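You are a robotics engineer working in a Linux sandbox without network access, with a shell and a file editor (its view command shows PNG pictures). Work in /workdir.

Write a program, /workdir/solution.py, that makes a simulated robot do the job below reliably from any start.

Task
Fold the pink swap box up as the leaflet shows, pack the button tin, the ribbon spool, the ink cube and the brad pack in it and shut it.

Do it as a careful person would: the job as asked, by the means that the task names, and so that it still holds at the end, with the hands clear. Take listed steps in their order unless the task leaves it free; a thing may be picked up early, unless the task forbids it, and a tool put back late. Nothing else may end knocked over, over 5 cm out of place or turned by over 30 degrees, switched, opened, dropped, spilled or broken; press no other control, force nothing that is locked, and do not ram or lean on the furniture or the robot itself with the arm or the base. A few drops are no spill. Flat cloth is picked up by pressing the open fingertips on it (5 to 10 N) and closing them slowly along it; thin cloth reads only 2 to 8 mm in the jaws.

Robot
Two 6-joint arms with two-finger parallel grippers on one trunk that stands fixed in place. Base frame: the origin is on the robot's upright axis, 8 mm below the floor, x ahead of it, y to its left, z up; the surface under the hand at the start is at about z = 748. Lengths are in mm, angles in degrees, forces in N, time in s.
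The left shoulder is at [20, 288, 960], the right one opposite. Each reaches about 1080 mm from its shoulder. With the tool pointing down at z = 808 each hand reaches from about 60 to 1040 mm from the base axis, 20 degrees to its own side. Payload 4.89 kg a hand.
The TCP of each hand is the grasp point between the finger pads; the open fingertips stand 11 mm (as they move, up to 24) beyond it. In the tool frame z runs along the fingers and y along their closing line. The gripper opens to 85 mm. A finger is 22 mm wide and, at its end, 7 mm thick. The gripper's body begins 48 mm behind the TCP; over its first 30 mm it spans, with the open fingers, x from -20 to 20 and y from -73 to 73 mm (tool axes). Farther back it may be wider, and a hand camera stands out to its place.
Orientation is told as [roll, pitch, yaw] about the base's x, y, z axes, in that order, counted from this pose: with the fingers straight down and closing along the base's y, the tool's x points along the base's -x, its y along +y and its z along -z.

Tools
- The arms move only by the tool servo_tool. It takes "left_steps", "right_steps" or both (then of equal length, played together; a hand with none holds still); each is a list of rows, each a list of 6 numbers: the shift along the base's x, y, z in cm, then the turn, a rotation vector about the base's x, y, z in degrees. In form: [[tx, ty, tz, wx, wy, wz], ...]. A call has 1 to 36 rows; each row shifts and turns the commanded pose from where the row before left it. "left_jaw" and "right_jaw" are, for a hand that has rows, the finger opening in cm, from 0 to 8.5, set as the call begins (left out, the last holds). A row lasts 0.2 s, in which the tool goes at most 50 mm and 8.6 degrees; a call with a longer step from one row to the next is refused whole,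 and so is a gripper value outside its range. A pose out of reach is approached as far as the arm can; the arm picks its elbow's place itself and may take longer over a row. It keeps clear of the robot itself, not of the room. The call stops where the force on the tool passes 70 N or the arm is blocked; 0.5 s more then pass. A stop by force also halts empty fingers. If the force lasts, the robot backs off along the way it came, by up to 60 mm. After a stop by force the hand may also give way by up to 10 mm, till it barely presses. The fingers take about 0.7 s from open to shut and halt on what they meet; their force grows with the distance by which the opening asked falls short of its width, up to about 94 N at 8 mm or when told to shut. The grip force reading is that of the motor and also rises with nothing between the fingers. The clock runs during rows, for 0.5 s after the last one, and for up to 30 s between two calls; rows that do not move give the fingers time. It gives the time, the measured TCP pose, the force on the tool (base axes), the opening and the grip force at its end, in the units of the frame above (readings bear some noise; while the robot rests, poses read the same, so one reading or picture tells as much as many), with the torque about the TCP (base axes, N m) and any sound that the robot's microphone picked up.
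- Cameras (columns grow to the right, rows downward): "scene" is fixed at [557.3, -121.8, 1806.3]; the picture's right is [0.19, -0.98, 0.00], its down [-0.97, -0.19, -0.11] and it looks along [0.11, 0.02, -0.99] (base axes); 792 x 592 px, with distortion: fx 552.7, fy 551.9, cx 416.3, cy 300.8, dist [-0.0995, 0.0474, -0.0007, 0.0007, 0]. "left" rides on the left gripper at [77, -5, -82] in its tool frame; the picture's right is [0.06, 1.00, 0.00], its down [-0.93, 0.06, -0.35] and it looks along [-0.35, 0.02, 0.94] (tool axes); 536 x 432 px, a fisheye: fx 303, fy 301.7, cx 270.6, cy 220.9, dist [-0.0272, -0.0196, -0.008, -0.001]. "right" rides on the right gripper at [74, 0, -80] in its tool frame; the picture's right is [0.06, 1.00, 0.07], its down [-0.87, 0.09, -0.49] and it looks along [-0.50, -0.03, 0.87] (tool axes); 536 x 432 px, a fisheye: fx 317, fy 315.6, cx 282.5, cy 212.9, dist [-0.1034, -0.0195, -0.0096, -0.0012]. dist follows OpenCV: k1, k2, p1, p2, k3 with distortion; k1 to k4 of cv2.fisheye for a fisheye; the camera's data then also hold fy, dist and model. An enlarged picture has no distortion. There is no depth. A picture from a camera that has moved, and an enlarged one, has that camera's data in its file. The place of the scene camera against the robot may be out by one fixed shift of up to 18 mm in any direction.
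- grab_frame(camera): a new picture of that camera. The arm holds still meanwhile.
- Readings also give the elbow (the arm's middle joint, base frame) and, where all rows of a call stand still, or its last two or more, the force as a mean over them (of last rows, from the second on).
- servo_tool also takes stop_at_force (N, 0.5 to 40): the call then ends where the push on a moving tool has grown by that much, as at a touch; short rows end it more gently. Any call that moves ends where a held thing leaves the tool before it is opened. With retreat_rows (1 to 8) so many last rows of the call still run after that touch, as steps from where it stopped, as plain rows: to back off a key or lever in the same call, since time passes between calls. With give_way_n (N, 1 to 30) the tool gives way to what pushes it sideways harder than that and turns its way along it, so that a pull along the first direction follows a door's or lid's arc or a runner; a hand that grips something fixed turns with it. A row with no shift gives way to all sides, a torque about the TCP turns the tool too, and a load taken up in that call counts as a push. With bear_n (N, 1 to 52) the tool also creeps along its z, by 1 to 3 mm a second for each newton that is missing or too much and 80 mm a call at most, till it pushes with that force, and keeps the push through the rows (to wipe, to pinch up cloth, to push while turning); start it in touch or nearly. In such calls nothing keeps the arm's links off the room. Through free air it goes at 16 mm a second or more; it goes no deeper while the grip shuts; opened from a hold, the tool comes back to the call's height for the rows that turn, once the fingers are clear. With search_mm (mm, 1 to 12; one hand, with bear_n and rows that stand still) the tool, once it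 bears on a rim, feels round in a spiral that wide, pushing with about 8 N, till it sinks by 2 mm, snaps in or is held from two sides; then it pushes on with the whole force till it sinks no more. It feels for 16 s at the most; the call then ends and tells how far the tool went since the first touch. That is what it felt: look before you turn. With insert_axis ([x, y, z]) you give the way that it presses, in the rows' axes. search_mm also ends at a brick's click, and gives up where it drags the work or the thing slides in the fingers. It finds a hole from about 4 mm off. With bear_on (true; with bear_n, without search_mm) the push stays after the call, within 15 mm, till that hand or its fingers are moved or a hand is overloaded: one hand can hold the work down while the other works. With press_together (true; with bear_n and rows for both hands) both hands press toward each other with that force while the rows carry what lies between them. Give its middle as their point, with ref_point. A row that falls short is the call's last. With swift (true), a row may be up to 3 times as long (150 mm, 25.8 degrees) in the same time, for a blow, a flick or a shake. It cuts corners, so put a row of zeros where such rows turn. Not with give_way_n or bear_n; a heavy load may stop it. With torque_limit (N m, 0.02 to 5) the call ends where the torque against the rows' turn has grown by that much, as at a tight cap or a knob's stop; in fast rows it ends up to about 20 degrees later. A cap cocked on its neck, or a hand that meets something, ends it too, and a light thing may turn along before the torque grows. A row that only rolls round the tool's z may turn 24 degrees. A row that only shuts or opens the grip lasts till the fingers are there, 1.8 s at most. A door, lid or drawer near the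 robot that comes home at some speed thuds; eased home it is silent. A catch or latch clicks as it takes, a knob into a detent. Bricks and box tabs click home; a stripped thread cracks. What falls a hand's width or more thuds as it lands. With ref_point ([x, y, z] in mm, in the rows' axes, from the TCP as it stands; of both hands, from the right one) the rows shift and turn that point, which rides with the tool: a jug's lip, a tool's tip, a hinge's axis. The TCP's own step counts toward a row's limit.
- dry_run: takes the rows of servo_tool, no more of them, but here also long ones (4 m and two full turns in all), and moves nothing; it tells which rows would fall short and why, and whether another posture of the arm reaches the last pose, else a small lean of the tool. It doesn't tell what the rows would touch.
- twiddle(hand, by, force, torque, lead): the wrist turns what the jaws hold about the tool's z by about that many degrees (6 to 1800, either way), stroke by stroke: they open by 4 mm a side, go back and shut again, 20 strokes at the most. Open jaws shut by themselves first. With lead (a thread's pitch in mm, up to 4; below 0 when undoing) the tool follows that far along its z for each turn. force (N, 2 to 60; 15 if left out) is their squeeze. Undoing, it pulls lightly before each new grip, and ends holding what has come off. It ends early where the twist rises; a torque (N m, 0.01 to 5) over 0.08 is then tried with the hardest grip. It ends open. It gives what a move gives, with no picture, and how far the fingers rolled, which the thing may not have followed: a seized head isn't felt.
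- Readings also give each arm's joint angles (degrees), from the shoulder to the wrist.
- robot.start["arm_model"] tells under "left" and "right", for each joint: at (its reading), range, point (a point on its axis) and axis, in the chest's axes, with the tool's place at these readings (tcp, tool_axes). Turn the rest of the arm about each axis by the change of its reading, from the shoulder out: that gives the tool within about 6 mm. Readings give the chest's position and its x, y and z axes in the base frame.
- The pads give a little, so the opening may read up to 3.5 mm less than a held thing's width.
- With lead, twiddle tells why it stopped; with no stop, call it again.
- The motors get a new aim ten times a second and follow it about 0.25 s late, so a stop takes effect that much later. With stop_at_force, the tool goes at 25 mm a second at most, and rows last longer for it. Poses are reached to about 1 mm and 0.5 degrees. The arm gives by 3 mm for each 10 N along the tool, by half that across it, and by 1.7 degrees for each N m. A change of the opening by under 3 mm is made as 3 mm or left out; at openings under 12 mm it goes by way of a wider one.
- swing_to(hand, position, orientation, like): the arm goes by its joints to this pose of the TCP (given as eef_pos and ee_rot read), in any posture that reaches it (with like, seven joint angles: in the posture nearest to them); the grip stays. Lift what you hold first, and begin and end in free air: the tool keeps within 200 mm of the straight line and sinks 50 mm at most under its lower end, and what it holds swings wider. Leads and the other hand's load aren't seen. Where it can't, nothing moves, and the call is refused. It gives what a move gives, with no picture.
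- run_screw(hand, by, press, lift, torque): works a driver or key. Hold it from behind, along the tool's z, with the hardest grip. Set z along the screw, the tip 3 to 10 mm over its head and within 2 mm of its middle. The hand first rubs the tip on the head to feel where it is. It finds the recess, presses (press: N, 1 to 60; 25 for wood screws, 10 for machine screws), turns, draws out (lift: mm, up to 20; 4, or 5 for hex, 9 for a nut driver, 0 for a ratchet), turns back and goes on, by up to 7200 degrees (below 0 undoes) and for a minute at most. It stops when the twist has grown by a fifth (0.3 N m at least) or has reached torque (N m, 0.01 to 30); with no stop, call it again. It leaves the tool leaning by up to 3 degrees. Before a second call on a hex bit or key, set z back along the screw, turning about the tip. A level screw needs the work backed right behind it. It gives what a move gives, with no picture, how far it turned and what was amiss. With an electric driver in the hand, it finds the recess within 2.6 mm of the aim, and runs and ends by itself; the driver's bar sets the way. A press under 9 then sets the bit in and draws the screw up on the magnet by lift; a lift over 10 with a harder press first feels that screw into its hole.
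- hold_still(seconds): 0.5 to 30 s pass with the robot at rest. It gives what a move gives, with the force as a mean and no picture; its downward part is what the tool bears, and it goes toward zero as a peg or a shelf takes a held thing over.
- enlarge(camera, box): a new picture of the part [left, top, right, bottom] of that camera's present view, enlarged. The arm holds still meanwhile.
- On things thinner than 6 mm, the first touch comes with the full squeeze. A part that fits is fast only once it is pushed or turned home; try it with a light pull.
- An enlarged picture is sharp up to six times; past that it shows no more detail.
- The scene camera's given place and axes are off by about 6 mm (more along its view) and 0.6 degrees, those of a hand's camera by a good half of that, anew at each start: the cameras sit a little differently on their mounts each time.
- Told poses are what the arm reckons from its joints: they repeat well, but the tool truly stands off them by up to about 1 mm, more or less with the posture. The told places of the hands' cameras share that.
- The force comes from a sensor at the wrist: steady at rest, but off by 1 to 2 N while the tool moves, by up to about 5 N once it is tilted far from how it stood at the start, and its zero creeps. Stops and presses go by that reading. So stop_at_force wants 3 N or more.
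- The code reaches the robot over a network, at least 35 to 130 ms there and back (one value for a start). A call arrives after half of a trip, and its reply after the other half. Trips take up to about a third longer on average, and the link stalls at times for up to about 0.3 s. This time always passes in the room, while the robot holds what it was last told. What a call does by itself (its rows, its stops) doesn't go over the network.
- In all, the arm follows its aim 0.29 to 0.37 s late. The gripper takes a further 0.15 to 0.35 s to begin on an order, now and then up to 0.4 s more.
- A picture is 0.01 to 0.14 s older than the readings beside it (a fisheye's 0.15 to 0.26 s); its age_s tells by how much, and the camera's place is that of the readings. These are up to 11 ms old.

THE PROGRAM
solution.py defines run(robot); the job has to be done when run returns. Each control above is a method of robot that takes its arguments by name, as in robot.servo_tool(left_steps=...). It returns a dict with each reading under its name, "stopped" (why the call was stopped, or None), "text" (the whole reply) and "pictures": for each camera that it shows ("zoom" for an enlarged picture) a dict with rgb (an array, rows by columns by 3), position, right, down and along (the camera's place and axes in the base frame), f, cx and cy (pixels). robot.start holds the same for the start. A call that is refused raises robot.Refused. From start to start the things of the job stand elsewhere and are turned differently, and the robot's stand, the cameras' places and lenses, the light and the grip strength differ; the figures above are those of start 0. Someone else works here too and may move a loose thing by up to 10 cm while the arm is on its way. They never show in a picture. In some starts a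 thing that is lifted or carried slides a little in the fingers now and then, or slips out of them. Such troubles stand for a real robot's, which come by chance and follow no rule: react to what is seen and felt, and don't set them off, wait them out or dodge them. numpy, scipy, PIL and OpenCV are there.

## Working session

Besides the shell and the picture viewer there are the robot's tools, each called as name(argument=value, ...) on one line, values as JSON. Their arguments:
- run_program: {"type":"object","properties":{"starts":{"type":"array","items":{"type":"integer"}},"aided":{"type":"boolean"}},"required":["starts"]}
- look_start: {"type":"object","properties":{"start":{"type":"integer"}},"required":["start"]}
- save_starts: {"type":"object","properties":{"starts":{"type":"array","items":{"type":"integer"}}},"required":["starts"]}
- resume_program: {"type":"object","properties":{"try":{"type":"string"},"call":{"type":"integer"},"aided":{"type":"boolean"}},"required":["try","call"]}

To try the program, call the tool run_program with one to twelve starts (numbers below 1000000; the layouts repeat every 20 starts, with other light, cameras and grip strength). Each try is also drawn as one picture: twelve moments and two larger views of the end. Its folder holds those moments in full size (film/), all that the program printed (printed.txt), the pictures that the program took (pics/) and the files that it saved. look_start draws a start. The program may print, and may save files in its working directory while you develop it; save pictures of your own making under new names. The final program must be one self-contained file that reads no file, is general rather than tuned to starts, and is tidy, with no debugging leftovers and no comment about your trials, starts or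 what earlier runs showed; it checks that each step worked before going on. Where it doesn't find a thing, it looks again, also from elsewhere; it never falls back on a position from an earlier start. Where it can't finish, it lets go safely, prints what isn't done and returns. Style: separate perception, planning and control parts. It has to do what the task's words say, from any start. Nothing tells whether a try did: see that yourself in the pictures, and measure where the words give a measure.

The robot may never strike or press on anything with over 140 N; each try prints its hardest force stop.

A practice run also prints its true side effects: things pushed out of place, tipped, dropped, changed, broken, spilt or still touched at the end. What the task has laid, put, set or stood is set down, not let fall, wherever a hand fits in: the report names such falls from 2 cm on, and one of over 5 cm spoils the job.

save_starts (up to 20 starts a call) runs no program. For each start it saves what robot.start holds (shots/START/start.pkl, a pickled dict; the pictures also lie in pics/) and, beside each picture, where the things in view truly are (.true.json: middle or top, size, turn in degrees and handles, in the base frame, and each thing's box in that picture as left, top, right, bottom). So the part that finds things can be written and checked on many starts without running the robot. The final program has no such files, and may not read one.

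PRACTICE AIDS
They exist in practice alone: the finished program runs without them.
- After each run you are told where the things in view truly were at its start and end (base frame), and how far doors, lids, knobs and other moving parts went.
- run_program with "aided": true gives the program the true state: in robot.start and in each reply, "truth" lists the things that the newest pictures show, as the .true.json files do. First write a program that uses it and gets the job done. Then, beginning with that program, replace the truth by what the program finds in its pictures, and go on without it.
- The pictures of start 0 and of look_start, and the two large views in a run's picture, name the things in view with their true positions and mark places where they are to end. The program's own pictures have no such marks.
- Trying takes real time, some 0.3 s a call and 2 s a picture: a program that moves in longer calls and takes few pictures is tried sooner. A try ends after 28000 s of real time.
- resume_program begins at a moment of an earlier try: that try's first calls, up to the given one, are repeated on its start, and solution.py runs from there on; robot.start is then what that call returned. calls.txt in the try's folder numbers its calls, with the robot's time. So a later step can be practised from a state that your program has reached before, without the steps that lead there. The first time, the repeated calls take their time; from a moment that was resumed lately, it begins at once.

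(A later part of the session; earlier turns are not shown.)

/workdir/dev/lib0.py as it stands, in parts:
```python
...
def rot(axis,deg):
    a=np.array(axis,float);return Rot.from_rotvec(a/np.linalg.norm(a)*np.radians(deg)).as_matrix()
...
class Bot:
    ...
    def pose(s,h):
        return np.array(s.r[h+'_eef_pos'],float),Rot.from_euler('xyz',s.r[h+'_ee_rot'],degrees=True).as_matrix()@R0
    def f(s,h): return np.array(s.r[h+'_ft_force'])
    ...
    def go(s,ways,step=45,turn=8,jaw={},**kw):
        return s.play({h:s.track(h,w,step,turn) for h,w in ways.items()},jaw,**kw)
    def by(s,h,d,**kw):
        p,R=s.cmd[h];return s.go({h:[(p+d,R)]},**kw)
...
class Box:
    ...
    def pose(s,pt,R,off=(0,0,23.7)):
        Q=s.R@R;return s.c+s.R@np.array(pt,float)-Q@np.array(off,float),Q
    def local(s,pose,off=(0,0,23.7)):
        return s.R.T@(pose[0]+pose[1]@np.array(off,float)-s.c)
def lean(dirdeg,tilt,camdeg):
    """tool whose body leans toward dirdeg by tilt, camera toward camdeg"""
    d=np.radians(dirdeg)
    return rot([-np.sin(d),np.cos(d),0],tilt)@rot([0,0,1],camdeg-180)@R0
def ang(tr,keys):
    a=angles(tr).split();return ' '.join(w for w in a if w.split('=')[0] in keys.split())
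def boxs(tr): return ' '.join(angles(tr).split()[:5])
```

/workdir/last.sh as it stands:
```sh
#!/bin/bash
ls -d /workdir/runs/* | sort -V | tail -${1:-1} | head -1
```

```bash
cd /workdir; cd $(./last.sh); cut -c1-150 printed.txt|grep -v '^ *$'
```

```text
table [147.8  -0.8   0. ] [-0.2  0.2  0.9] [-0.1 -0.5 -0.1] rs=0 rbe=0
hold [147.6  -0.9   0.3] [-0.1 -0.1  0.3] [-4.1 -2.1 19.7] rs=0 rbe=0
0 [141.7  -0.    1.2] [ 2.4 -0.5  0. ] [-4.3 -2.  19.7] rs=0.1 rbe=0
3 [141.1  -0.1   3.5] [-0.1 -0.1 -0.2] [-4.  -2.1 19.5] rs=0.7 rbe=0
6 [140.4  -0.5   6.4] [ 0.3 -0.2  0. ] [-4.  -2.1 19.5] rs=0.7 rbe=0
10 [140.5  -0.6   8.7] [ 0.2 -0.4  0.1] [-3.9 -2.2 19.7] rs=0.7 rbe=0
20 [138.1   0.3  18.2] [ 0.3 -0.2  0. ] [-3.8 -2.1 19.4] rs=0.7 rbe=0
30 [134.1  -0.2  26.1] [ 0.6 -0.  -0.3] [-4.1 -2.  19.9] rs=0.7 rbe=0
45 [126.8  -0.3  36.7] [0.2 0.  0.4] [-3.7 -1.9 19.4] rs=0.7 rbe=0
box[648, 40, 749] yaw-36 tilt0
rel [136.2  -0.4  47.2] [-0.5  0.3  0.1] [-3.6 -2.1 19.7] rs=0.7 rbe=0
wait [136.3  -0.4  47. ] [-0.4  0.1 -0.1] [-3.5 -2.2 19.4] rs=0.7 rbe=0
140 [142.   -0.6   3.1] [ 6.9 -0.1 -0.6] [-3.2 -1.9 19.5] rs=0.7 rbe=0
130 [129.8  -0.1   2.8] [-1.8 -0.3  3.8] [-3.  -1.9 19.4] rs=-0 rbe=0
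120 [120.3  -0.4  21.2] [ 0.1  0.3 -0.1] [-3.  -1.9 19.5] rs=-0 rbe=0
110 [109.7  -0.3  21.9] [0.4 0.2 0.4] [-2.9 -2.1 19.2] rs=-0 rbe=0
94 [94.3  0.  21.6] [ 0.6 -0.2  0.8] [-2.7 -2.1 19.2] rs=-0 rbe=0
100 [100.   -0.3  21.5] [0.  0.1 0.3] [-3.3 -2.1 19.5] rs=-0 rbe=0
110 [109.7  -0.5  21.2] [0.2 0.2 0.4] [-3.3 -1.9 19.7] rs=-0 rbe=0
120 [119.2  -0.   21.9] [ 0.3 -0.4 -0.2] [-2.9 -2.  19.5] rs=-0 rbe=0
130 [129.5   0.    2.8] [-0.1  0.5  1.4] [-2.7 -1.9 19.4] rs=-0 rbe=0
100 [99.4 -0.5 31.8] [ 0.3 -0.2  0.1] [-2.6 -2.  19.1] rs=-0 rbe=0
80 [79.9  0.2 32.5] [0.5 0.5 0. ] [-2.6 -2.  19.6] rs=-0 rbe=0
70 [69.8  0.3 32.4] [0.2 0.  0.5] [-2.5 -2.  19.3] rs=-0 rbe=0
60 [59.6  0.1 32. ] [0.  0.  0.3] [-2.8 -2.  19.3] rs=-0 rbe=0
65 [63.9  0.1 32.5] [0.2 0.1 0. ] [-2.6 -2.2 19.5] rs=-0 rbe=0
70 [69.5 -0.3 32.5] [-0.  -0.3  0.5] [-2.3 -2.  19.4] rs=-0 rbe=0
80 [79.4 -0.2 32.4] [-0.2 -0.2  0.3] [-2.8 -1.8 19.6] rs=-0 rbe=0
90 [90.   0.4 31.9] [ 0.  -0.2  0.4] [-2.8 -2.  19.9] rs=-0 rbe=0
100 [99.2  0.1 32.2] [-0.2 -0.2  0.3] [-2.5 -1.8 19.5] rs=-0 rbe=0
120 [119.5  -0.4  32.6] [-0.1 -0.1  0. ] [-2.5 -1.8 19.6] rs=-0 rbe=0
wait [119.7   0.1  32. ] [-0.3 -0.3 -0.1] [-2.2 -1.8 19.5] rs=-0 rbe=0
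wait [119.7   0.1  32. ] [-0.1 -0.5  0. ] [-1.8 -1.9 19.4] rs=0 rbe=0
wait [119.7   0.1  32. ] [ 0.  -0.2 -0.2] [-1.7 -1.5 19.3] rs=0 rbe=0
```

```bash
cd /workdir && cat dev/lib0.py - > solution.py <<'E'
def run(robot):
    b=Bot(robot);B=Box(robot.start['truth'],747.7,True)
    L=lean(180,25,180);Rr=lean(0,0,180);off=(11,0,23.7)
    def rep(t): print(t,B.local(b.pose('right'),off)[::2],(B.R.T@b.f('right'))[::2],ang(b.r['truth'],'rs'),end=' | ')
    b.go({'left':[B.pose([-50,0,60],L),B.pose([-50,0,15],L)],'right':[B.pose([150,0,150],Rr,off),B.pose([147,0,6],Rr,off)]},jaw={'left':0,'right':0})
    b.by('left',[0,0,-20],step=3,stop_at_force=4)
    b.by('left',[0,0,-14],step=3)
    hx=92.2
    for name,Rr,off,jaw,dr in [('side',lean(0,0,180),(11,0,23.7),0,3),('back',lean(0,0,270),(0,7,23.7),0,3),('back-5',lean(180,5,270),(0,7,23.7),0,3),('inner',lean(0,5,270),(0,-40,14),80,3),('inner',lean(0,5,270),(0,-40,14),80,1.5),('back-30',lean(180,30,270),(0,7,23.7),0,3)]:
        if abs((Rr@[0,1,0])[0])>.5 and (Rr@[0,1,0])[0]>0: off=(off[0],-off[1],off[2])
        print('\n',name,dr)
        b.go({'right':[B.pose([147,0,70],Rr,off)]*3+[B.pose([147,0,6],Rr,off)]},jaw={'right':jaw})
        b.by('right',[0,0,-20],step=2,stop_at_force=4);rep('table');z0=B.local(b.pose('right'),off)[2]
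        r=51-dr
        def at(a,r=r): return B.pose([hx+r*np.cos(np.radians(a)),0,z0-0.3+r*np.sin(np.radians(a))],Rr,off)
        for a in (0,3,6,10,20,30):
            b.go({'right':[at(a)]},step=3);rep(a)
        b.go({'right':[at(30,60)]});rep('rel')
        print(boxs(b.r['truth']))
        b.by('right',[0,0,50])
        R1=lean(0,0,225)
        b.go({'right':[B.pose([120,0,70],R1)]*4+[B.pose([120,0,10],R1),B.pose([120,0,1],R1),B.pose([120,0,1],R1),B.pose([120,0,40],R1)]},jaw={'right':0},step=20);rep('flat')
    print(' '*3000)
E
```

```text
(no output)
```

run_program(starts=[0], aided=true)

```text
start 0: the program ran to its end; ended at 107 s after 69 calls; force stops 0; side effects: swap is still touched; picture: runs/007_start0/film.png
truly, at the start (base frame, mm): pink swap box middle [647.0, 40.0, 749.0], turned -36.0 degrees; button tin middle [781.0, -318.0, 763.0], turned -160.0 degrees; pink swap box inside top [648.0, 41.0, 751.0], turned -36.0 degrees; ribbon spool middle [644.0, -390.0, 763.0], turned 150.0 degrees; ink cube middle [686.0, -268.0, 763.0], turned -159.0 degrees; brad pack middle [728.0, -400.0, 762.0], turned 73.0 degrees; pink swap box left side middle [553.0, 108.0, 749.0], turned to 0.0 degrees (shut 90.0, open 0.0); pink swap box left back ear middle [615.0, 194.0, 749.0], turned to 0.0 degrees (shut 90.0, open 0.0); pink swap box left front ear middle [490.0, 21.0, 749.0], turned to -0.0 degrees (shut 90.0, open 0.0); pink swap box back wall middle [710.0, 126.0, 749.0], turned to -0.0 degrees (shut 90.0, open 0.0); pink swap box front wall middle [585.0, -47.0, 749.0], turned to -0.0 degrees (shut 90.0, open 0.0); pink swap box left lid wing middle [685.0, 274.0, 749.0], turned to 0.0 degrees (shut 90.0, open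 0.0); supplies board middle [711.0, -353.0, 750.0], turned 154.0 degrees; pink swap box wall top middle [568.0, -70.0, 749.0], turned to -0.0 degrees (shut 90.0, open 0.0); pink swap box inner wall middle [552.0, -92.0, 749.0], turned to -0.0 degrees (shut 90.0, open 0.0); pink swap box lid middle [770.0, 209.0, 749.0], turned to 0.0 degrees (shut 90.0, open 0.0)
truly, at the end (base frame, mm): pink swap box middle [646.0, 43.0, 749.0], turned -36.0 degrees; button tin middle [781.0, -318.0, 763.0], turned -160.0 degrees; pink swap box inside top [647.0, 44.0, 751.0], turned -36.0 degrees; ribbon spool middle [644.0, -390.0, 763.0], turned 150.0 degrees; ink cube middle [686.0, -268.0, 763.0], turned -159.0 degrees; brad pack middle [728.0, -400.0, 762.0], turned 73.0 degrees; pink swap box right side middle [740.0, -26.0, 749.0], turned to -0.0 degrees (shut 90.0, open 0.0); pink swap box left side middle [551.0, 112.0, 749.0], turned to 0.0 degrees (shut 90.0, open 0.0); pink swap box front wall middle [583.0, -43.0, 749.0], turned to 0.0 degrees (shut 90.0, open 0.0); pink swap box right front ear middle [676.0, -113.0, 749.0], turned to 0.0 degrees (shut 90.0, open 0.0); pink swap box right back ear middle [802.0, 60.0, 749.0], turned to 0.0 degrees (shut 90.0, open 0.0); pink swap box back wall middle [709.0, 129.0, 749.0], turned to -0.0 degrees (shut 90.0, open 0.0); pink swap box left front ear middle [488.0, 25.0, 749.0], turned to 0.0 degrees (shut 90.0, open 0.0); pink swap box left back ear middle [614.0, 197.0, 749.0], turned to 0.0 degrees (shut 90.0, open 0.0); pink swap box wall top middle [566.0, -66.0, 749.0], turned to -0.0 degrees (shut 90.0, open 0.0); pink swap box inner wall middle [550.0, -89.0, 749.0], turned to -0.0 degrees (shut 90.0, open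 0.0)
truly, parts that move: pink swap box left side turns from 90 (shut) to 0 (open) degrees: 0 at the start, 0 to 0 on the way, 0 at the end; pink swap box left back ear turns from 90 (shut) to 0 (open) degrees: 0 at the start, 0 to 0 on the way, 0 at the end; pink swap box left front ear turns from 90 (shut) to 0 (open) degrees: -0 at the start, -0 to -0 on the way, 0 at the end; pink swap box back wall turns from 90 (shut) to 0 (open) degrees: -0 at the start, -0 to -0 on the way, -0 at the end; pink swap box front wall turns from 90 (shut) to 0 (open) degrees: -0 at the start, -0 to -0 on the way, 0 at the end; pink swap box left lid wing turns from 90 (shut) to 0 (open) degrees: 0 at the start, 0 to 0 on the way, 0 at the end; pink swap box wall top turns from 90 (shut) to 0 (open) degrees: -0 at the start, -0 to -0 on the way, -0 at the end; pink swap box inner wall turns from 90 (shut) to 0 (open) degrees: -0 at the start, -0 to -0 on the way, -0 at the end
```

```bash
cd /workdir; cd $(./last.sh); sed 's/  */ /g' printed.txt
```

```text
 side 3
table [147.2 0. ] [0.2 2.4] rs=0 | 0 [141.3 -0. ] [3.2 1.7] rs=-0 | 3 [141.5 0.9] [ 1.6 -0.7] rs=0.5 | 6 [140.3 4.3] [-0. 0.1] rs=0.7 | 10 [140.2 7.7] [0. 0.3] rs=0.7 | 20 [137.9 15.6] [-0.3 -0.5] rs=0.7 | 30 [134.4 23.2] [ 0.3 -0.1] rs=0.7 | rel [144.8 29.2] [ 0.2 -0.1] rs=0.7 | box[647, 40, 749] yaw-36 tilt0
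flat [112.4 39.9] [-0.4 -0.3] rs=-0 | 
 back 3
table [147.3 -0. ] [-0.1 0.7] rs=-0 | 0 [141. 0.] [1. 1.9] rs=-0 | 3 [140.6 1.8] [0.2 0.4] rs=0 | 6 [139.9 4.6] [0.1 0.3] rs=0 | 10 [139.3 7.7] [ 0.3 -0.1] rs=0 | 20 [137.5 16. ] [0.3 0. ] rs=0 | 30 [134. 23.4] [ 0.4 -0.4] rs=0 | rel [144. 29.3] [ 0.4 -0.1] rs=0 | box[648, 40, 749] yaw-36 tilt0
flat [115.4 39.6] [0.3 0.1] rs=-0 | 
 back-5 3
table [147.3 -0.2] [-0.2 0.9] rs=0 | 0 [139.9 -0.4] [0. 0.1] rs=-0 | 3 [140.1 1.8] [0. 0.] rs=0.1 | 6 [139.2 4. ] [ 0.2 -0.2] rs=0.1 | 10 [139.2 7.4] [-0.1 -0.2] rs=0.1 | 20 [137. 15.5] [-0.1 -0.2] rs=0.1 | 30 [133.4 23.7] [-0.1 0.2] rs=0.1 | rel [143.8 29. ] [-0.3 -0.4] rs=0.1 | box[647, 41, 749] yaw-36 tilt0
flat [114.9 39.6] [0. 0.4] rs=-0 | 
 inner 3
table [147.1 -0.8] [-0.2 0.7] rs=-0 | 0 [140.5 -0.9] [0.9 2.1] rs=-0 | 3 [140.5 0.7] [0.2 0.3] rs=0 | 6 [139.9 3. ] [0.6 0. ] rs=0 | 10 [139.1 6.7] [0.4 0.1] rs=0 | 20 [137. 14.8] [0.4 0.3] rs=0 | 30 [133.3 22.4] [-0. 0.] rs=0 | rel [143.8 27.9] [0.1 0.8] rs=0 | box[647, 41, 749] yaw-36 tilt0
flat [148.4 49.3] [-0.1 -0.3] rs=0 | 
 inner 1.5
table [147.2 -0.8] [-0.3 1.7] rs=0 | 0 [141.8 -1. ] [0.6 1.7] rs=0 | 3 [141.8 0.9] [0.8 0.2] rs=0 | 6 [141. 3.2] [0.2 0.1] rs=-0 | 10 [140.3 7.2] [0.1 0.1] rs=-0 | 20 [138.4 15.3] [0.2 0. ] rs=-0 | 30 [134.8 23.2] [0.5 0. ] rs=-0 | rel [143.8 28.4] [-0.2 0.1] rs=-0 | box[648, 41, 749] yaw-36 tilt0
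flat [148.3 49. ] [-0. -0.3] rs=-0 | 
 back-30 3
table [147.8 -1. ] [-0.6 -0.6] rs=-0 | 0 [139.6 -0.4] [0.7 1.8] rs=-0 | 3 [139.1 1.5] [-1.2 -1.4] rs=-0 | 6 [139. 3.6] [-1.1 -1. ] rs=-0 | 10 [139.2 6.9] [-1.4 -1.4] rs=-0 | 20 [137.6 15.1] [-1.1 -1.5] rs=-0 | 30 [133.3 23. ] [-1.1 -1.3] rs=-0 | rel [143.9 28.6] [-1.5 -0.8] rs=-0 | box[646, 43, 749] yaw-36 tilt0
flat [114.9 39.7] [-0. 0.1] rs=-0 | 
```

```bash
cd /workdir && python3 - <<'E'
s=open('solution.py').read()
s=s.replace("    b.by('left',[0,0,-14],step=3)\n","")
s=s.replace("        r=51-dr\n","        b.cmd['left']=b.pose('left');b.by('left',[0,0,-14],step=5);print(b.f('left'),end='');hx=91.5+(B.R.T@(Box(b.r['truth'],747.7,True).c-B.c))[0];print(round(hx,1),end=' ')\n        r=51-dr\n")
s=s.replace("80,1.5)","80,5)")
open('solution.py','w').write(s)
E
```

```text
(no output)
```

run_program(starts=[0], aided=true)

```text
start 0: the program ran to its end; ended at 114 s after 74 calls; force stops 0; side effects: swap is still touched; picture: runs/008_start0/film.png
truly, at the start (base frame, mm): pink swap box middle [647.0, 40.0, 749.0], turned -36.0 degrees; button tin middle [781.0, -318.0, 763.0], turned -160.0 degrees; pink swap box inside top [648.0, 41.0, 751.0], turned -36.0 degrees; ribbon spool middle [644.0, -390.0, 763.0], turned 150.0 degrees; ink cube middle [686.0, -268.0, 763.0], turned -159.0 degrees; brad pack middle [728.0, -400.0, 762.0], turned 73.0 degrees; pink swap box left side middle [553.0, 108.0, 749.0], turned to 0.0 degrees (shut 90.0, open 0.0); pink swap box left back ear middle [615.0, 194.0, 749.0], turned to 0.0 degrees (shut 90.0, open 0.0); pink swap box left front ear middle [490.0, 21.0, 749.0], turned to -0.0 degrees (shut 90.0, open 0.0); pink swap box back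 wall middle [710.0, 126.0, 749.0], turned to -0.0 degrees (shut 90.0, open 0.0); pink swap box front wall middle [585.0, -47.0, 749.0], turned to -0.0 degrees (shut 90.0, open 0.0); pink swap box left lid wing middle [685.0, 274.0, 749.0], turned to 0.0 degrees (shut 90.0, open 0.0); supplies board middle [711.0, -353.0, 750.0], turned 154.0 degrees; pink swap box wall top middle [568.0, -70.0, 749.0], turned to -0.0 degrees (shut 90.0, open 0.0); pink swap box inner wall middle [552.0, -92.0, 749.0], turned to -0.0 degrees (shut 90.0, open 0.0); pink swap box lid middle [770.0, 209.0, 749.0], turned to 0.0 degrees (shut 90.0, open 0.0)
truly, at the end (base frame, mm): pink swap box middle [651.0, 39.0, 749.0], turned -36.0 degrees; button tin middle [781.0, -318.0, 763.0], turned -160.0 degrees; pink swap box inside top [652.0, 40.0, 751.0], turned -36.0 degrees; ribbon spool middle [644.0, -390.0, 763.0], turned 150.0 degrees; ink cube middle [686.0, -268.0, 763.0], turned -159.0 degrees; brad pack middle [728.0, -400.0, 762.0], turned 73.0 degrees; pink swap box right side middle [745.0, -30.0, 751.0], turned to 5.2 degrees (shut 90.0, open 0.0); pink swap box left side middle [557.0, 108.0, 749.0], turned to 0.0 degrees (shut 90.0, open 0.0); pink swap box right front ear middle [682.0, -116.0, 751.0], turned to 0.0 degrees (shut 90.0, open 0.0); pink swap box left back ear middle [620.0, 194.0, 749.0], turned to 0.0 degrees (shut 90.0, open 0.0); pink swap box left front ear middle [494.0, 21.0, 749.0], turned to 0.0 degrees (shut 90.0, open 0.0); pink swap box right back ear middle [808.0, 56.0, 751.0], turned to 0.0 degrees (shut 90.0, open 0.0); pink swap box back wall middle [714.0, 125.0, 749.0], turned to 0.0 degrees (shut 90.0, open 0.0); pink swap box front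 wall middle [588.0, -47.0, 749.0], turned to 0.0 degrees (shut 90.0, open 0.0); pink swap box wall top middle [571.0, -70.0, 749.0], turned to -0.0 degrees (shut 90.0, open 0.0); pink swap box inner wall middle [555.0, -92.0, 749.0], turned to -0.0 degrees (shut 90.0, open 0.0)
truly, parts that move: pink swap box left side turns from 90 (shut) to 0 (open) degrees: 0 at the start, 0 to 0 on the way, 0 at the end; pink swap box left back ear turns from 90 (shut) to 0 (open) degrees: 0 at the start, 0 to 0 on the way, 0 at the end; pink swap box left front ear turns from 90 (shut) to 0 (open) degrees: -0 at the start, -0 to -0 on the way, 0 at the end; pink swap box back wall turns from 90 (shut) to 0 (open) degrees: -0 at the start, -0 to -0 on the way, 0 at the end; pink swap box front wall turns from 90 (shut) to 0 (open) degrees: -0 at the start, -0 to -0 on the way, 0 at the end; pink swap box left lid wing turns from 90 (shut) to 0 (open) degrees: 0 at the start, 0 to 0 on the way, 0 at the end; pink swap box wall top turns from 90 (shut) to 0 (open) degrees: -0 at the start, -0 to -0 on the way, -0 at the end; pink swap box inner wall turns from 90 (shut) to 0 (open) degrees: -0 at the start, -0 to -0 on the way, -0 at the end
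```

```bash
cd /workdir; cd $(./last.sh); sed 's/  */ /g' printed.txt
```

```text
 side 3
table [147.5 -0.1] [0. 0.8] rs=0 | [-6.8 2.1 30.7]91.6 0 [141.8 -0.1] [ 5.4 -0.4] rs=0 | 3 [141.6 2.5] [ 6.5 -1.5] rs=2.9 | 6 [141.5 4.7] [ 6.8 -1.3] rs=4.5 | 10 [139. 8.1] [0.1 0. ] rs=0.9 | 20 [137.3 16.4] [0.4 0.1] rs=0.9 | 30 [133. 23.8] [ 0.4 -0.1] rs=0.9 | rel [143.9 29.6] [-0.1 0.3] rs=0.9 | box[648, 40, 749] yaw-36 tilt0
flat [111.5 39.8] [ 0.5 -0.1] rs=-0 | 
 back 3
table [146.9 0.1] [-0.3 3. ] rs=0 | [-7. 1.6 33.6]92.3 0 [141.2 -0. ] [3.3 1.1] rs=0 | 3 [141. 1.6] [ 2.6 -0.8] rs=1.8 | 6 [140.7 3.6] [ 3.4 -0.9] rs=4.1 | 10 [140.4 6.9] [ 4. -1.7] rs=7.3 | 20 [138. 16.5] [0.5 0.2] rs=0.2 | 30 [133.7 23.2] [ 0.4 -0.1] rs=0.2 | rel [144. 29.7] [-0.1 0.2] rs=0.2 | box[648, 40, 749] yaw-36 tilt0
flat [114.8 40.3] [-0.2 0.3] rs=-0 | 
 back-5 3
table [147. -0.4] [0.2 2.1] rs=0 | [-6.4 1.6 33.6]93.1 0 [142. -0.3] [3.5 1.5] rs=-0 | 3 [141.8 0.6] [ 4. -0.5] rs=1.2 | 6 [141.7 3.6] [ 3.3 -1.8] rs=4.5 | 10 [141.5 6.4] [ 3.2 -1.8] rs=7.2 | 20 [138.4 15.9] [ 0.2 -0.3] rs=0.1 | 30 [135. 23.5] [ 0.1 -0.3] rs=0.1 | rel [145.1 29.2] [ 0. -0.1] rs=0.1 | box[649, 39, 749] yaw-36 tilt0
flat [114.7 40.1] [ 0.3 -0.2] rs=-0 | 
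 inner 3
table [147.4 -1.1] [0.1 0.9] rs=0 | [-6.3 1.3 33.5]94.0 0 [143. -1.1] [3.8 1.9] rs=-0 | 3 [143. 0.3] [ 3.8 -0.7] rs=1.4 | 6 [142.7 2.1] [ 3.8 -1.1] rs=3.8 | 10 [141.1 7.2] [0.6 0.2] rs=0.3 | 20 [139.4 14.5] [0.2 0. ] rs=0.3 | 30 [135.2 22. ] [0.1 0.1] rs=0.3 | rel [145.8 28.4] [0.2 0.2] rs=0.3 | box[650, 39, 749] yaw-36 tilt0
flat [147.9 49.2] [-0. -0.1] rs=-0 | 
 inner 5
table [147. -1.1] [-0.2 2.2] rs=0 | [-5.9 1.1 33.4]94.5 0 [143.5 -1. ] [8.7 0.8] rs=-0 | 3 [143.4 1.3] [ 9.3 -0.9] rs=2.8 | 6 [143.3 2.8] [ 9.3 -0.7] rs=4.7 | 10 [142.7 6.4] [ 9. -1.1] rs=8.8 | 20 [141.1 13.4] [10. -1.6] rs=16.2 | 30 [133.4 21. ] [0.7 0.4] rs=6 | rel [145.9 28.7] [-0.1 0.3] rs=6 | box[650, 39, 749] yaw-36 tilt0
flat [147.9 49.2] [0.2 0.2] rs=5.3 | 
 back-30 3
table [147.1 -0.5] [-1.3 1.8] rs=-0 | [-5.8 1.4 34.2]95.1 0 [143.3 1.1] [1.6 4. ] rs=-0 | 3 [141.9 1.5] [-0.6 0. ] rs=0 | 6 [142.1 4.4] [-1.6 -0.4] rs=3.4 | 10 [141.7 7.1] [-1.1 -0.8] rs=4.9 | 20 [139.9 15.3] [-1. -1.1] rs=4.9 | 30 [135.6 23.2] [-1.3 -1.2] rs=4.9 | rel [146.6 29.3] [-1.1 -1. ] rs=4.9 | box[651, 39, 749] yaw-36 tilt0
flat [114.3 39.6] [0. 0.] rs=5.2 | 
```

```bash
cd /workdir && cat dev/lib0.py - > solution.py <<'E'
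def run(robot):
    b=Bot(robot);B=Box(robot.start['truth'],747.7,True)
    L=lean(180,25,180);Rr=lean(0,0,180);off=(11,0,18.8)
    def rep(t): print(t,B.local(b.pose('right'),off)[::2],(B.R.T@b.f('right'))[::2],ang(b.r['truth'],'rs'),end=' | ')
    b.go({'left':[B.pose([-50,0,60],L),B.pose([-50,0,15],L)],'right':[B.pose([150,0,150],Rr,off),B.pose([157,0,10],Rr,off)]},jaw={'left':0,'right':60})
    for t in (0,30):
        off=(-11,0,18.8)
        b.go({'right':[B.pose([180,0,5],lean(0,t,180),off)]});b.by('right',[0,0,-20],step=2,stop_at_force=4);rep('tilt%d'%t)
    b.by('left',[0,0,-20],step=3,stop_at_force=4)
    hx=92.2
    A=(11,33.5,18.8);Bf=(11,-33.5,18.8)
    for tilt,dr,walk in [(0,3,0),(0,5,0),(-3,5,0),(3,5,0),(0,5,1)]:
        print('\n',tilt,dr,walk);off=A
        def at(a,yaw,roll,off,r=50.3-dr,dz=0): return B.pose([hx+r*np.cos(np.radians(a)),off[1],z0+dz+r*np.sin(np.radians(a))],rot([0,0,1],yaw)@rot([1,0,0],roll)@lean(0,tilt,180),off)
        z0=0
        b.go({'right':[at(0,5,0,A,56,20),at(0,5,0,A,56,4)]})
        b.by('right',[0,0,-20],step=2,stop_at_force=4);rep('table');z0=B.local(b.pose('right'),off)[2]-0.2
        b.cmd['left']=b.pose('left');b.by('left',B.R@[-2,0,-14],step=5);hx=91.5+(B.R.T@(Box(b.r['truth'],747.7,True).c-B.c))[0];print(round(hx,1),end=' ')
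        b.go({'right':[at(0,5,0,A)]},step=3);rep(0)
        if not walk:
            for a in (6,6,6,12,12):
                b.go({'right':[at(a,5,0,A)]},step=3);rep(a)
            b.go({'right':[at(a,5,0,A,58)]},step=10);rep('rel')
            b.go({'right':[at(0,5,0,A,58,20),at(0,5,0,A,20,20),at(0,5,0,A,20,1),at(0,5,0,A,20,1),at(0,5,0,A,20,20)]},step=20);rep('flat')
        else:
            b.go({'right':[at(7,5,4.5,A)]},step=3);rep(7)
            b.go({'right':[at(7,0,4.5,A)]},step=3,turn=2.5);rep(7)
            off=Bf
            for a in (7,20,30,45,60):
                b.go({'right':[at(a,-5,4.5,Bf,dz=-5.2)]},step=5,turn=2.5);rep(a)
    print('\n',boxs(b.r['truth']));off=(11,0,18.8)
    for x in (125,140,110,100,94,97,100,110,120,100,90,85,80,85,90,100,80,70,60,65,70,80,90):
        b.go({'right':[B.pose([x,0,25],Rr,off)]},step=10);rep(x)
    for i in range(3):
        b.r=robot.hold_still(seconds=10);rep('wait')
    print(' '*3000)
E
```

```text
(no output)
```

run_program(starts=[0], aided=true)

```text
start 0: the program ran to its end; ended at 131 s after 87 calls; force stops 0; side effects: swap is still touched; picture: runs/009_start0/film.png
truly, at the start (base frame, mm): pink swap box middle [647.0, 40.0, 749.0], turned -36.0 degrees; button tin middle [781.0, -318.0, 763.0], turned -160.0 degrees; pink swap box inside top [648.0, 41.0, 751.0], turned -36.0 degrees; ribbon spool middle [644.0, -390.0, 763.0], turned 150.0 degrees; ink cube middle [686.0, -268.0, 763.0], turned -159.0 degrees; brad pack middle [728.0, -400.0, 762.0], turned 73.0 degrees; pink swap box left side middle [553.0, 108.0, 749.0], turned to 0.0 degrees (shut 90.0, open 0.0); pink swap box left back ear middle [615.0, 194.0, 749.0], turned to 0.0 degrees (shut 90.0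, open 0.0); pink swap box left front ear middle [490.0, 21.0, 749.0], turned to -0.0 degrees (shut 90.0, open 0.0); pink swap box back wall middle [710.0, 126.0, 749.0], turned to -0.0 degrees (shut 90.0, open 0.0); pink swap box front wall middle [585.0, -47.0, 749.0], turned to -0.0 degrees (shut 90.0, open 0.0); pink swap box left lid wing middle [685.0, 274.0, 749.0], turned to 0.0 degrees (shut 90.0, open 0.0); supplies board middle [711.0, -353.0, 750.0], turned 154.0 degrees; pink swap box wall top middle [568.0, -70.0, 749.0], turned to -0.0 degrees (shut 90.0, open 0.0); pink swap box inner wall middle [552.0, -92.0, 749.0], turned to -0.0 degrees (shut 90.0, open 0.0); pink swap box lid middle [770.0, 209.0, 749.0], turned to 0.0 degrees (shut 90.0, open 0.0)
truly, at the end (base frame, mm): pink swap box middle [648.0, 41.0, 749.0], turned -36.0 degrees; button tin middle [781.0, -318.0, 763.0], turned -160.0 degrees; pink swap box inside top [649.0, 42.0, 751.0], turned -36.0 degrees; ribbon spool middle [644.0, -390.0, 763.0], turned 150.0 degrees; ink cube middle [686.0, -268.0, 763.0], turned -159.0 degrees; brad pack middle [728.0, -400.0, 762.0], turned 73.0 degrees; pink swap box right side middle [741.0, -27.0, 760.0], turned to 25.7 degrees (shut 90.0, open 0.0); pink swap box left side middle [554.0, 110.0, 749.0], turned to 0.0 degrees (shut 90.0, open 0.0); pink swap box right front ear middle [677.0, -113.0, 760.0], turned to 0.0 degrees (shut 90.0, open 0.0); pink swap box right back ear middle [803.0, 59.0, 760.0], turned to 0.0 degrees (shut 90.0, open 0.0); pink swap box left back ear middle [617.0, 195.0, 749.0], turned to 0.0 degrees (shut 90.0, open 0.0); pink swap box left front ear middle [491.0, 23.0, 749.0], turned to -0.0 degrees (shut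 90.0, open 0.0); pink swap box back wall middle [711.0, 127.0, 749.0], turned to 0.0 degrees (shut 90.0, open 0.0); pink swap box front wall middle [585.0, -46.0, 749.0], turned to 0.0 degrees (shut 90.0, open 0.0); pink swap box wall top middle [569.0, -68.0, 749.0], turned to -0.0 degrees (shut 90.0, open 0.0); pink swap box inner wall middle [552.0, -91.0, 749.0], turned to -0.0 degrees (shut 90.0, open 0.0)
truly, parts that move: pink swap box left side turns from 90 (shut) to 0 (open) degrees: 0 at the start, 0 to 0 on the way, 0 at the end; pink swap box left back ear turns from 90 (shut) to 0 (open) degrees: 0 at the start, 0 to 0 on the way, 0 at the end; pink swap box left front ear turns from 90 (shut) to 0 (open) degrees: -0 at the start, -0 to -0 on the way, -0 at the end; pink swap box back wall turns from 90 (shut) to 0 (open) degrees: -0 at the start, -0 to -0 on the way, 0 at the end; pink swap box front wall turns from 90 (shut) to 0 (open) degrees: -0 at the start, -0 to -0 on the way, 0 at the end; pink swap box left lid wing turns from 90 (shut) to 0 (open) degrees: 0 at the start, 0 to 0 on the way, 0 at the end; pink swap box wall top turns from 90 (shut) to 0 (open) degrees: -0 at the start, -0 to -0 on the way, -0 at the end; pink swap box inner wall turns from 90 (shut) to 0 (open) degrees: -0 at the start, -0 to -0 on the way, -0 at the end
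```

```bash
cd /workdir; cd $(./last.sh); sed 's/  */ /g' printed.txt
```

```text
tilt0 [180.6 -0.2] [0.3 1.3] rs=0 | tilt30 [180.3 -0.1] [1.5 2. ] rs=0 | 
 0 3 0
table [147.8 -0.2] [0.3 0.7] rs=0 | 91.7 0 [141.7 1. ] [6.3 0.6] rs=0.7 | 6 [141.3 5. ] [ 6.3 -1.3] rs=5.7 | 6 [141.3 5.1] [ 6.7 -1.3] rs=5.7 | 6 [141.2 5.1] [ 6.4 -1.4] rs=5.7 | 12 [140.6 9.2] [ 6.3 -1.9] rs=10 | 12 [140.5 9.3] [ 6.7 -1.7] rs=10.1 | rel [148.2 12.7] [0.1 0.4] rs=-0 | flat [111.6 19.9] [-0.2 -0.3] rs=-0 | 
 0 5 0
table [147.7 -0.3] [0.6 2.6] rs=0 | 92.2 0 [142.1 -0.1] [10.5 0.5] rs=0.1 | 6 [141.5 4.1] [10.2 -1. ] rs=5 | 6 [141.3 4.2] [10.2 -0.9] rs=5.1 | 6 [141.3 4.2] [ 9.5 -0.9] rs=5.1 | 12 [140.7 8.4] [10.3 -1.9] rs=9.8 | 12 [140.6 8.5] [10.2 -1.9] rs=9.9 | rel [149. 10.7] [0. 0.2] rs=0 | flat [112.3 19. ] [0. 0.] rs=-0 | 
 -3 5 0
table [147.8 -0.2] [0.4 3. ] rs=0 | 92.1 0 [142. -0.1] [ 9.3 -0.1] rs=-0 | 6 [141.8 3.7] [10.2 -0.9] rs=4.6 | 6 [141.7 3.9] [10. -1.2] rs=4.9 | 6 [141.7 4. ] [10. -1.1] rs=4.9 | 12 [140.8 7.6] [ 9.7 -1.5] rs=9.1 | 12 [140.8 7.7] [ 9.3 -1.6] rs=9.2 | rel [149. 10.9] [-0.3 0. ] rs=-0 | flat [112.1 18.6] [-0.4 0.2] rs=-0 | 
 3 5 0
table [148.4 1. ] [0.9 2.2] rs=0 | 91.9 0 [141.3 0.9] [9.5 0.2] rs=0 | 6 [140.9 5.1] [ 9. -0.8] rs=4.7 | 6 [140.9 5.1] [ 8.5 -0.9] rs=4.8 | 6 [140.9 5.1] [ 9. -0.9] rs=4.8 | 12 [140.4 9.2] [ 8.9 -1.3] rs=9.4 | 12 [140.4 9.3] [ 8.7 -1.7] rs=9.5 | rel [148.3 13. ] [-0. 0.1] rs=-0 | flat [111.7 21. ] [ 0.5 -0.1] rs=-0 | 
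 0 5 1
table [148.2 -0.4] [-0.9 2.9] rs=0 | 91.9 0 [141.9 -0.1] [11.6 -0.1] rs=0.1 | 7 [141.1 5.2] [11.4 -0.7] rs=6.2 | 7 [141.3 5.4] [12.3 -0.6] rs=6.4 | 7 [140.9 -0. ] [10.2 -0.7] rs=6.3 | 20 [139.1 9.1] [12.4 -1.1] rs=17.1 | 30 [135.5 17.7] [11.8 0.5] rs=27.7 | 45 [128.2 28.8] [11. 3.8] rs=43.5 | 60 [116.8 35.4] [6.9 3.8] rs=60.6 | 
 box[648, 41, 749] yaw-36 tilt0
125 [126.2 25.7] [4.6 1.9] rs=47.3 | 140 [139.3 24.9] [0.4 0.2] rs=27.8 | 110 [109.7 25. ] [ 0.5 -0.1] rs=25.7 | 100 [99.8 25.1] [0.7 0.4] rs=25.7 | 94 [93.7 25.4] [0.2 0.1] rs=25.7 | 97 [96.2 25.3] [0.3 0.3] rs=25.7 | 100 [100. 24.9] [-0.2 0.4] rs=25.7 | 110 [109.5 25.3] [-0.2 0.1] rs=25.7 | 120 [120. 25.] [-0.1 0. ] rs=25.7 | 100 [100.2 25.3] [-0.1 -0.1] rs=25.7 | 90 [90. 25.1] [-0.2 0.4] rs=25.7 | 85 [84.3 24.8] [0.5 0.2] rs=25.7 | 80 [79.8 25.3] [0.5 0.3] rs=25.7 | 85 [85.2 24.6] [-0.2 0.1] rs=25.7 | 90 [89.6 25.2] [-0.1 0.3] rs=25.7 | 100 [99.4 24.9] [-0.1 0.1] rs=25.7 | 80 [79.6 24.8] [0.5 0.4] rs=25.7 | 70 [70.2 25.2] [ 0.4 -0.4] rs=25.7 | 60 [59.8 25.3] [0.2 0. ] rs=25.7 | 65 [64.7 25. ] [0.1 0.6] rs=25.7 | 70 [69.2 24.5] [0. 0.3] rs=25.7 | 80 [79.4 25.3] [-0.2 0.4] rs=25.7 | 90 [89.3 25.3] [0.3 0.1] rs=25.7 | wait [89.2 25.3] [0. 0.3] rs=25.7 | wait [89.2 25.2] [0.2 0.2] rs=25.7 | wait [89.2 25.2] [-0.1 0.2] rs=25.7 | 
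```

```bash
cd /workdir && cat dev/lib0.py - > solution.py <<'E'
def run(robot):
    b=Bot(robot);B=Box(robot.start['truth'],None,True)
    L=lean(180,25,180);Rr=lean(0,0,180);off=(11,0,18.8)
    def rep(t,k='rs'): print(t,(B.R.T@b.f('right')),ang(b.r['truth'],k),end=' | ')
    b.go({'left':[B.pose([-50,0,160],L),B.pose([-50,0,15],L)],'right':[B.pose([150,0,150],Rr,off),B.pose([157,0,10],Rr,off)]},jaw={'left':0,'right':60})
    b.by('left',[0,0,-20],step=3,stop_at_force=4)
    hx=92.2
    A=(11,33.5,18.8);Bf=(11,-33.5,18.8);off=A
    def at(a,yaw,roll,off,r=50.3-4,dz=0): return B.pose([hx+r*np.cos(np.radians(a)),off[1],z0+dz+r*np.sin(np.radians(a))],rot([0,0,1],yaw)@rot([1,0,0],roll)@Rr,off)
    z0=0
    b.go({'right':[at(0,5,0,A,56,4)]})
    b.by('right',[0,0,-20],step=2,stop_at_force=4);z0=B.local(b.pose('right'),off)[2]-0.2
    b.cmd['left']=b.pose('left');b.by('left',B.R@[-2,0,-12],step=5)
    b.go({'right':[at(0,5,0,A),at(0,5,0,A),at(7,5,4.5,A),at(7,0,4.5,A)]+[at(a,-5,4.5,Bf,dz=-5.2) for a in (7,20,30,45,60)]},step=4,turn=2.5);rep(60)
    off=(11,0,18.8)
    def ar(a,r=36): return B.pose([hx+r*np.cos(np.radians(a))+1.5,0,1.5+r*np.sin(np.radians(a))],Rr,off)
    for a in (90,110,125):
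        b.go({'right':[ar(90),ar(a)]},step=10);rep(a)
        b.go({'right':[ar(90),B.pose([135,0,20],Rr,off)]},step=10);rep('rel')
    b.r=robot.hold_still(seconds=10);rep('wait')
    print(boxs(b.r['truth']))
    # back ear: hinge at (91.5,78.3)
    def ear(a,r=42,z=25,gap=0):
        a=np.radians(a);d=np.array([-np.sin(a),np.cos(a)]);n=np.array([np.cos(a),np.sin(a)])
        return B.pose([*(np.array([hx,78.3])+r*d+n*(1.5+gap+abs(n[0])*11+abs(n[1])*6)),z],Rr)
    b.go({'right':[B.pose([135,0,40],Rr)]*4+[ear(-20),ear(0)]},jaw={'right':0})
    for a in (30,60,90,110,130):
        b.go({'right':[ear(x) for x in range(max(0,a-70),a+1,10)]});rep(a,'rs rbe')
        b.go({'right':[ear(x) for x in range(a,a-51,-10)]});rep('rel','rs rbe')
    print(boxs(b.r['truth']))
    print(' '*3000)
E
```

```text
(no output)
```

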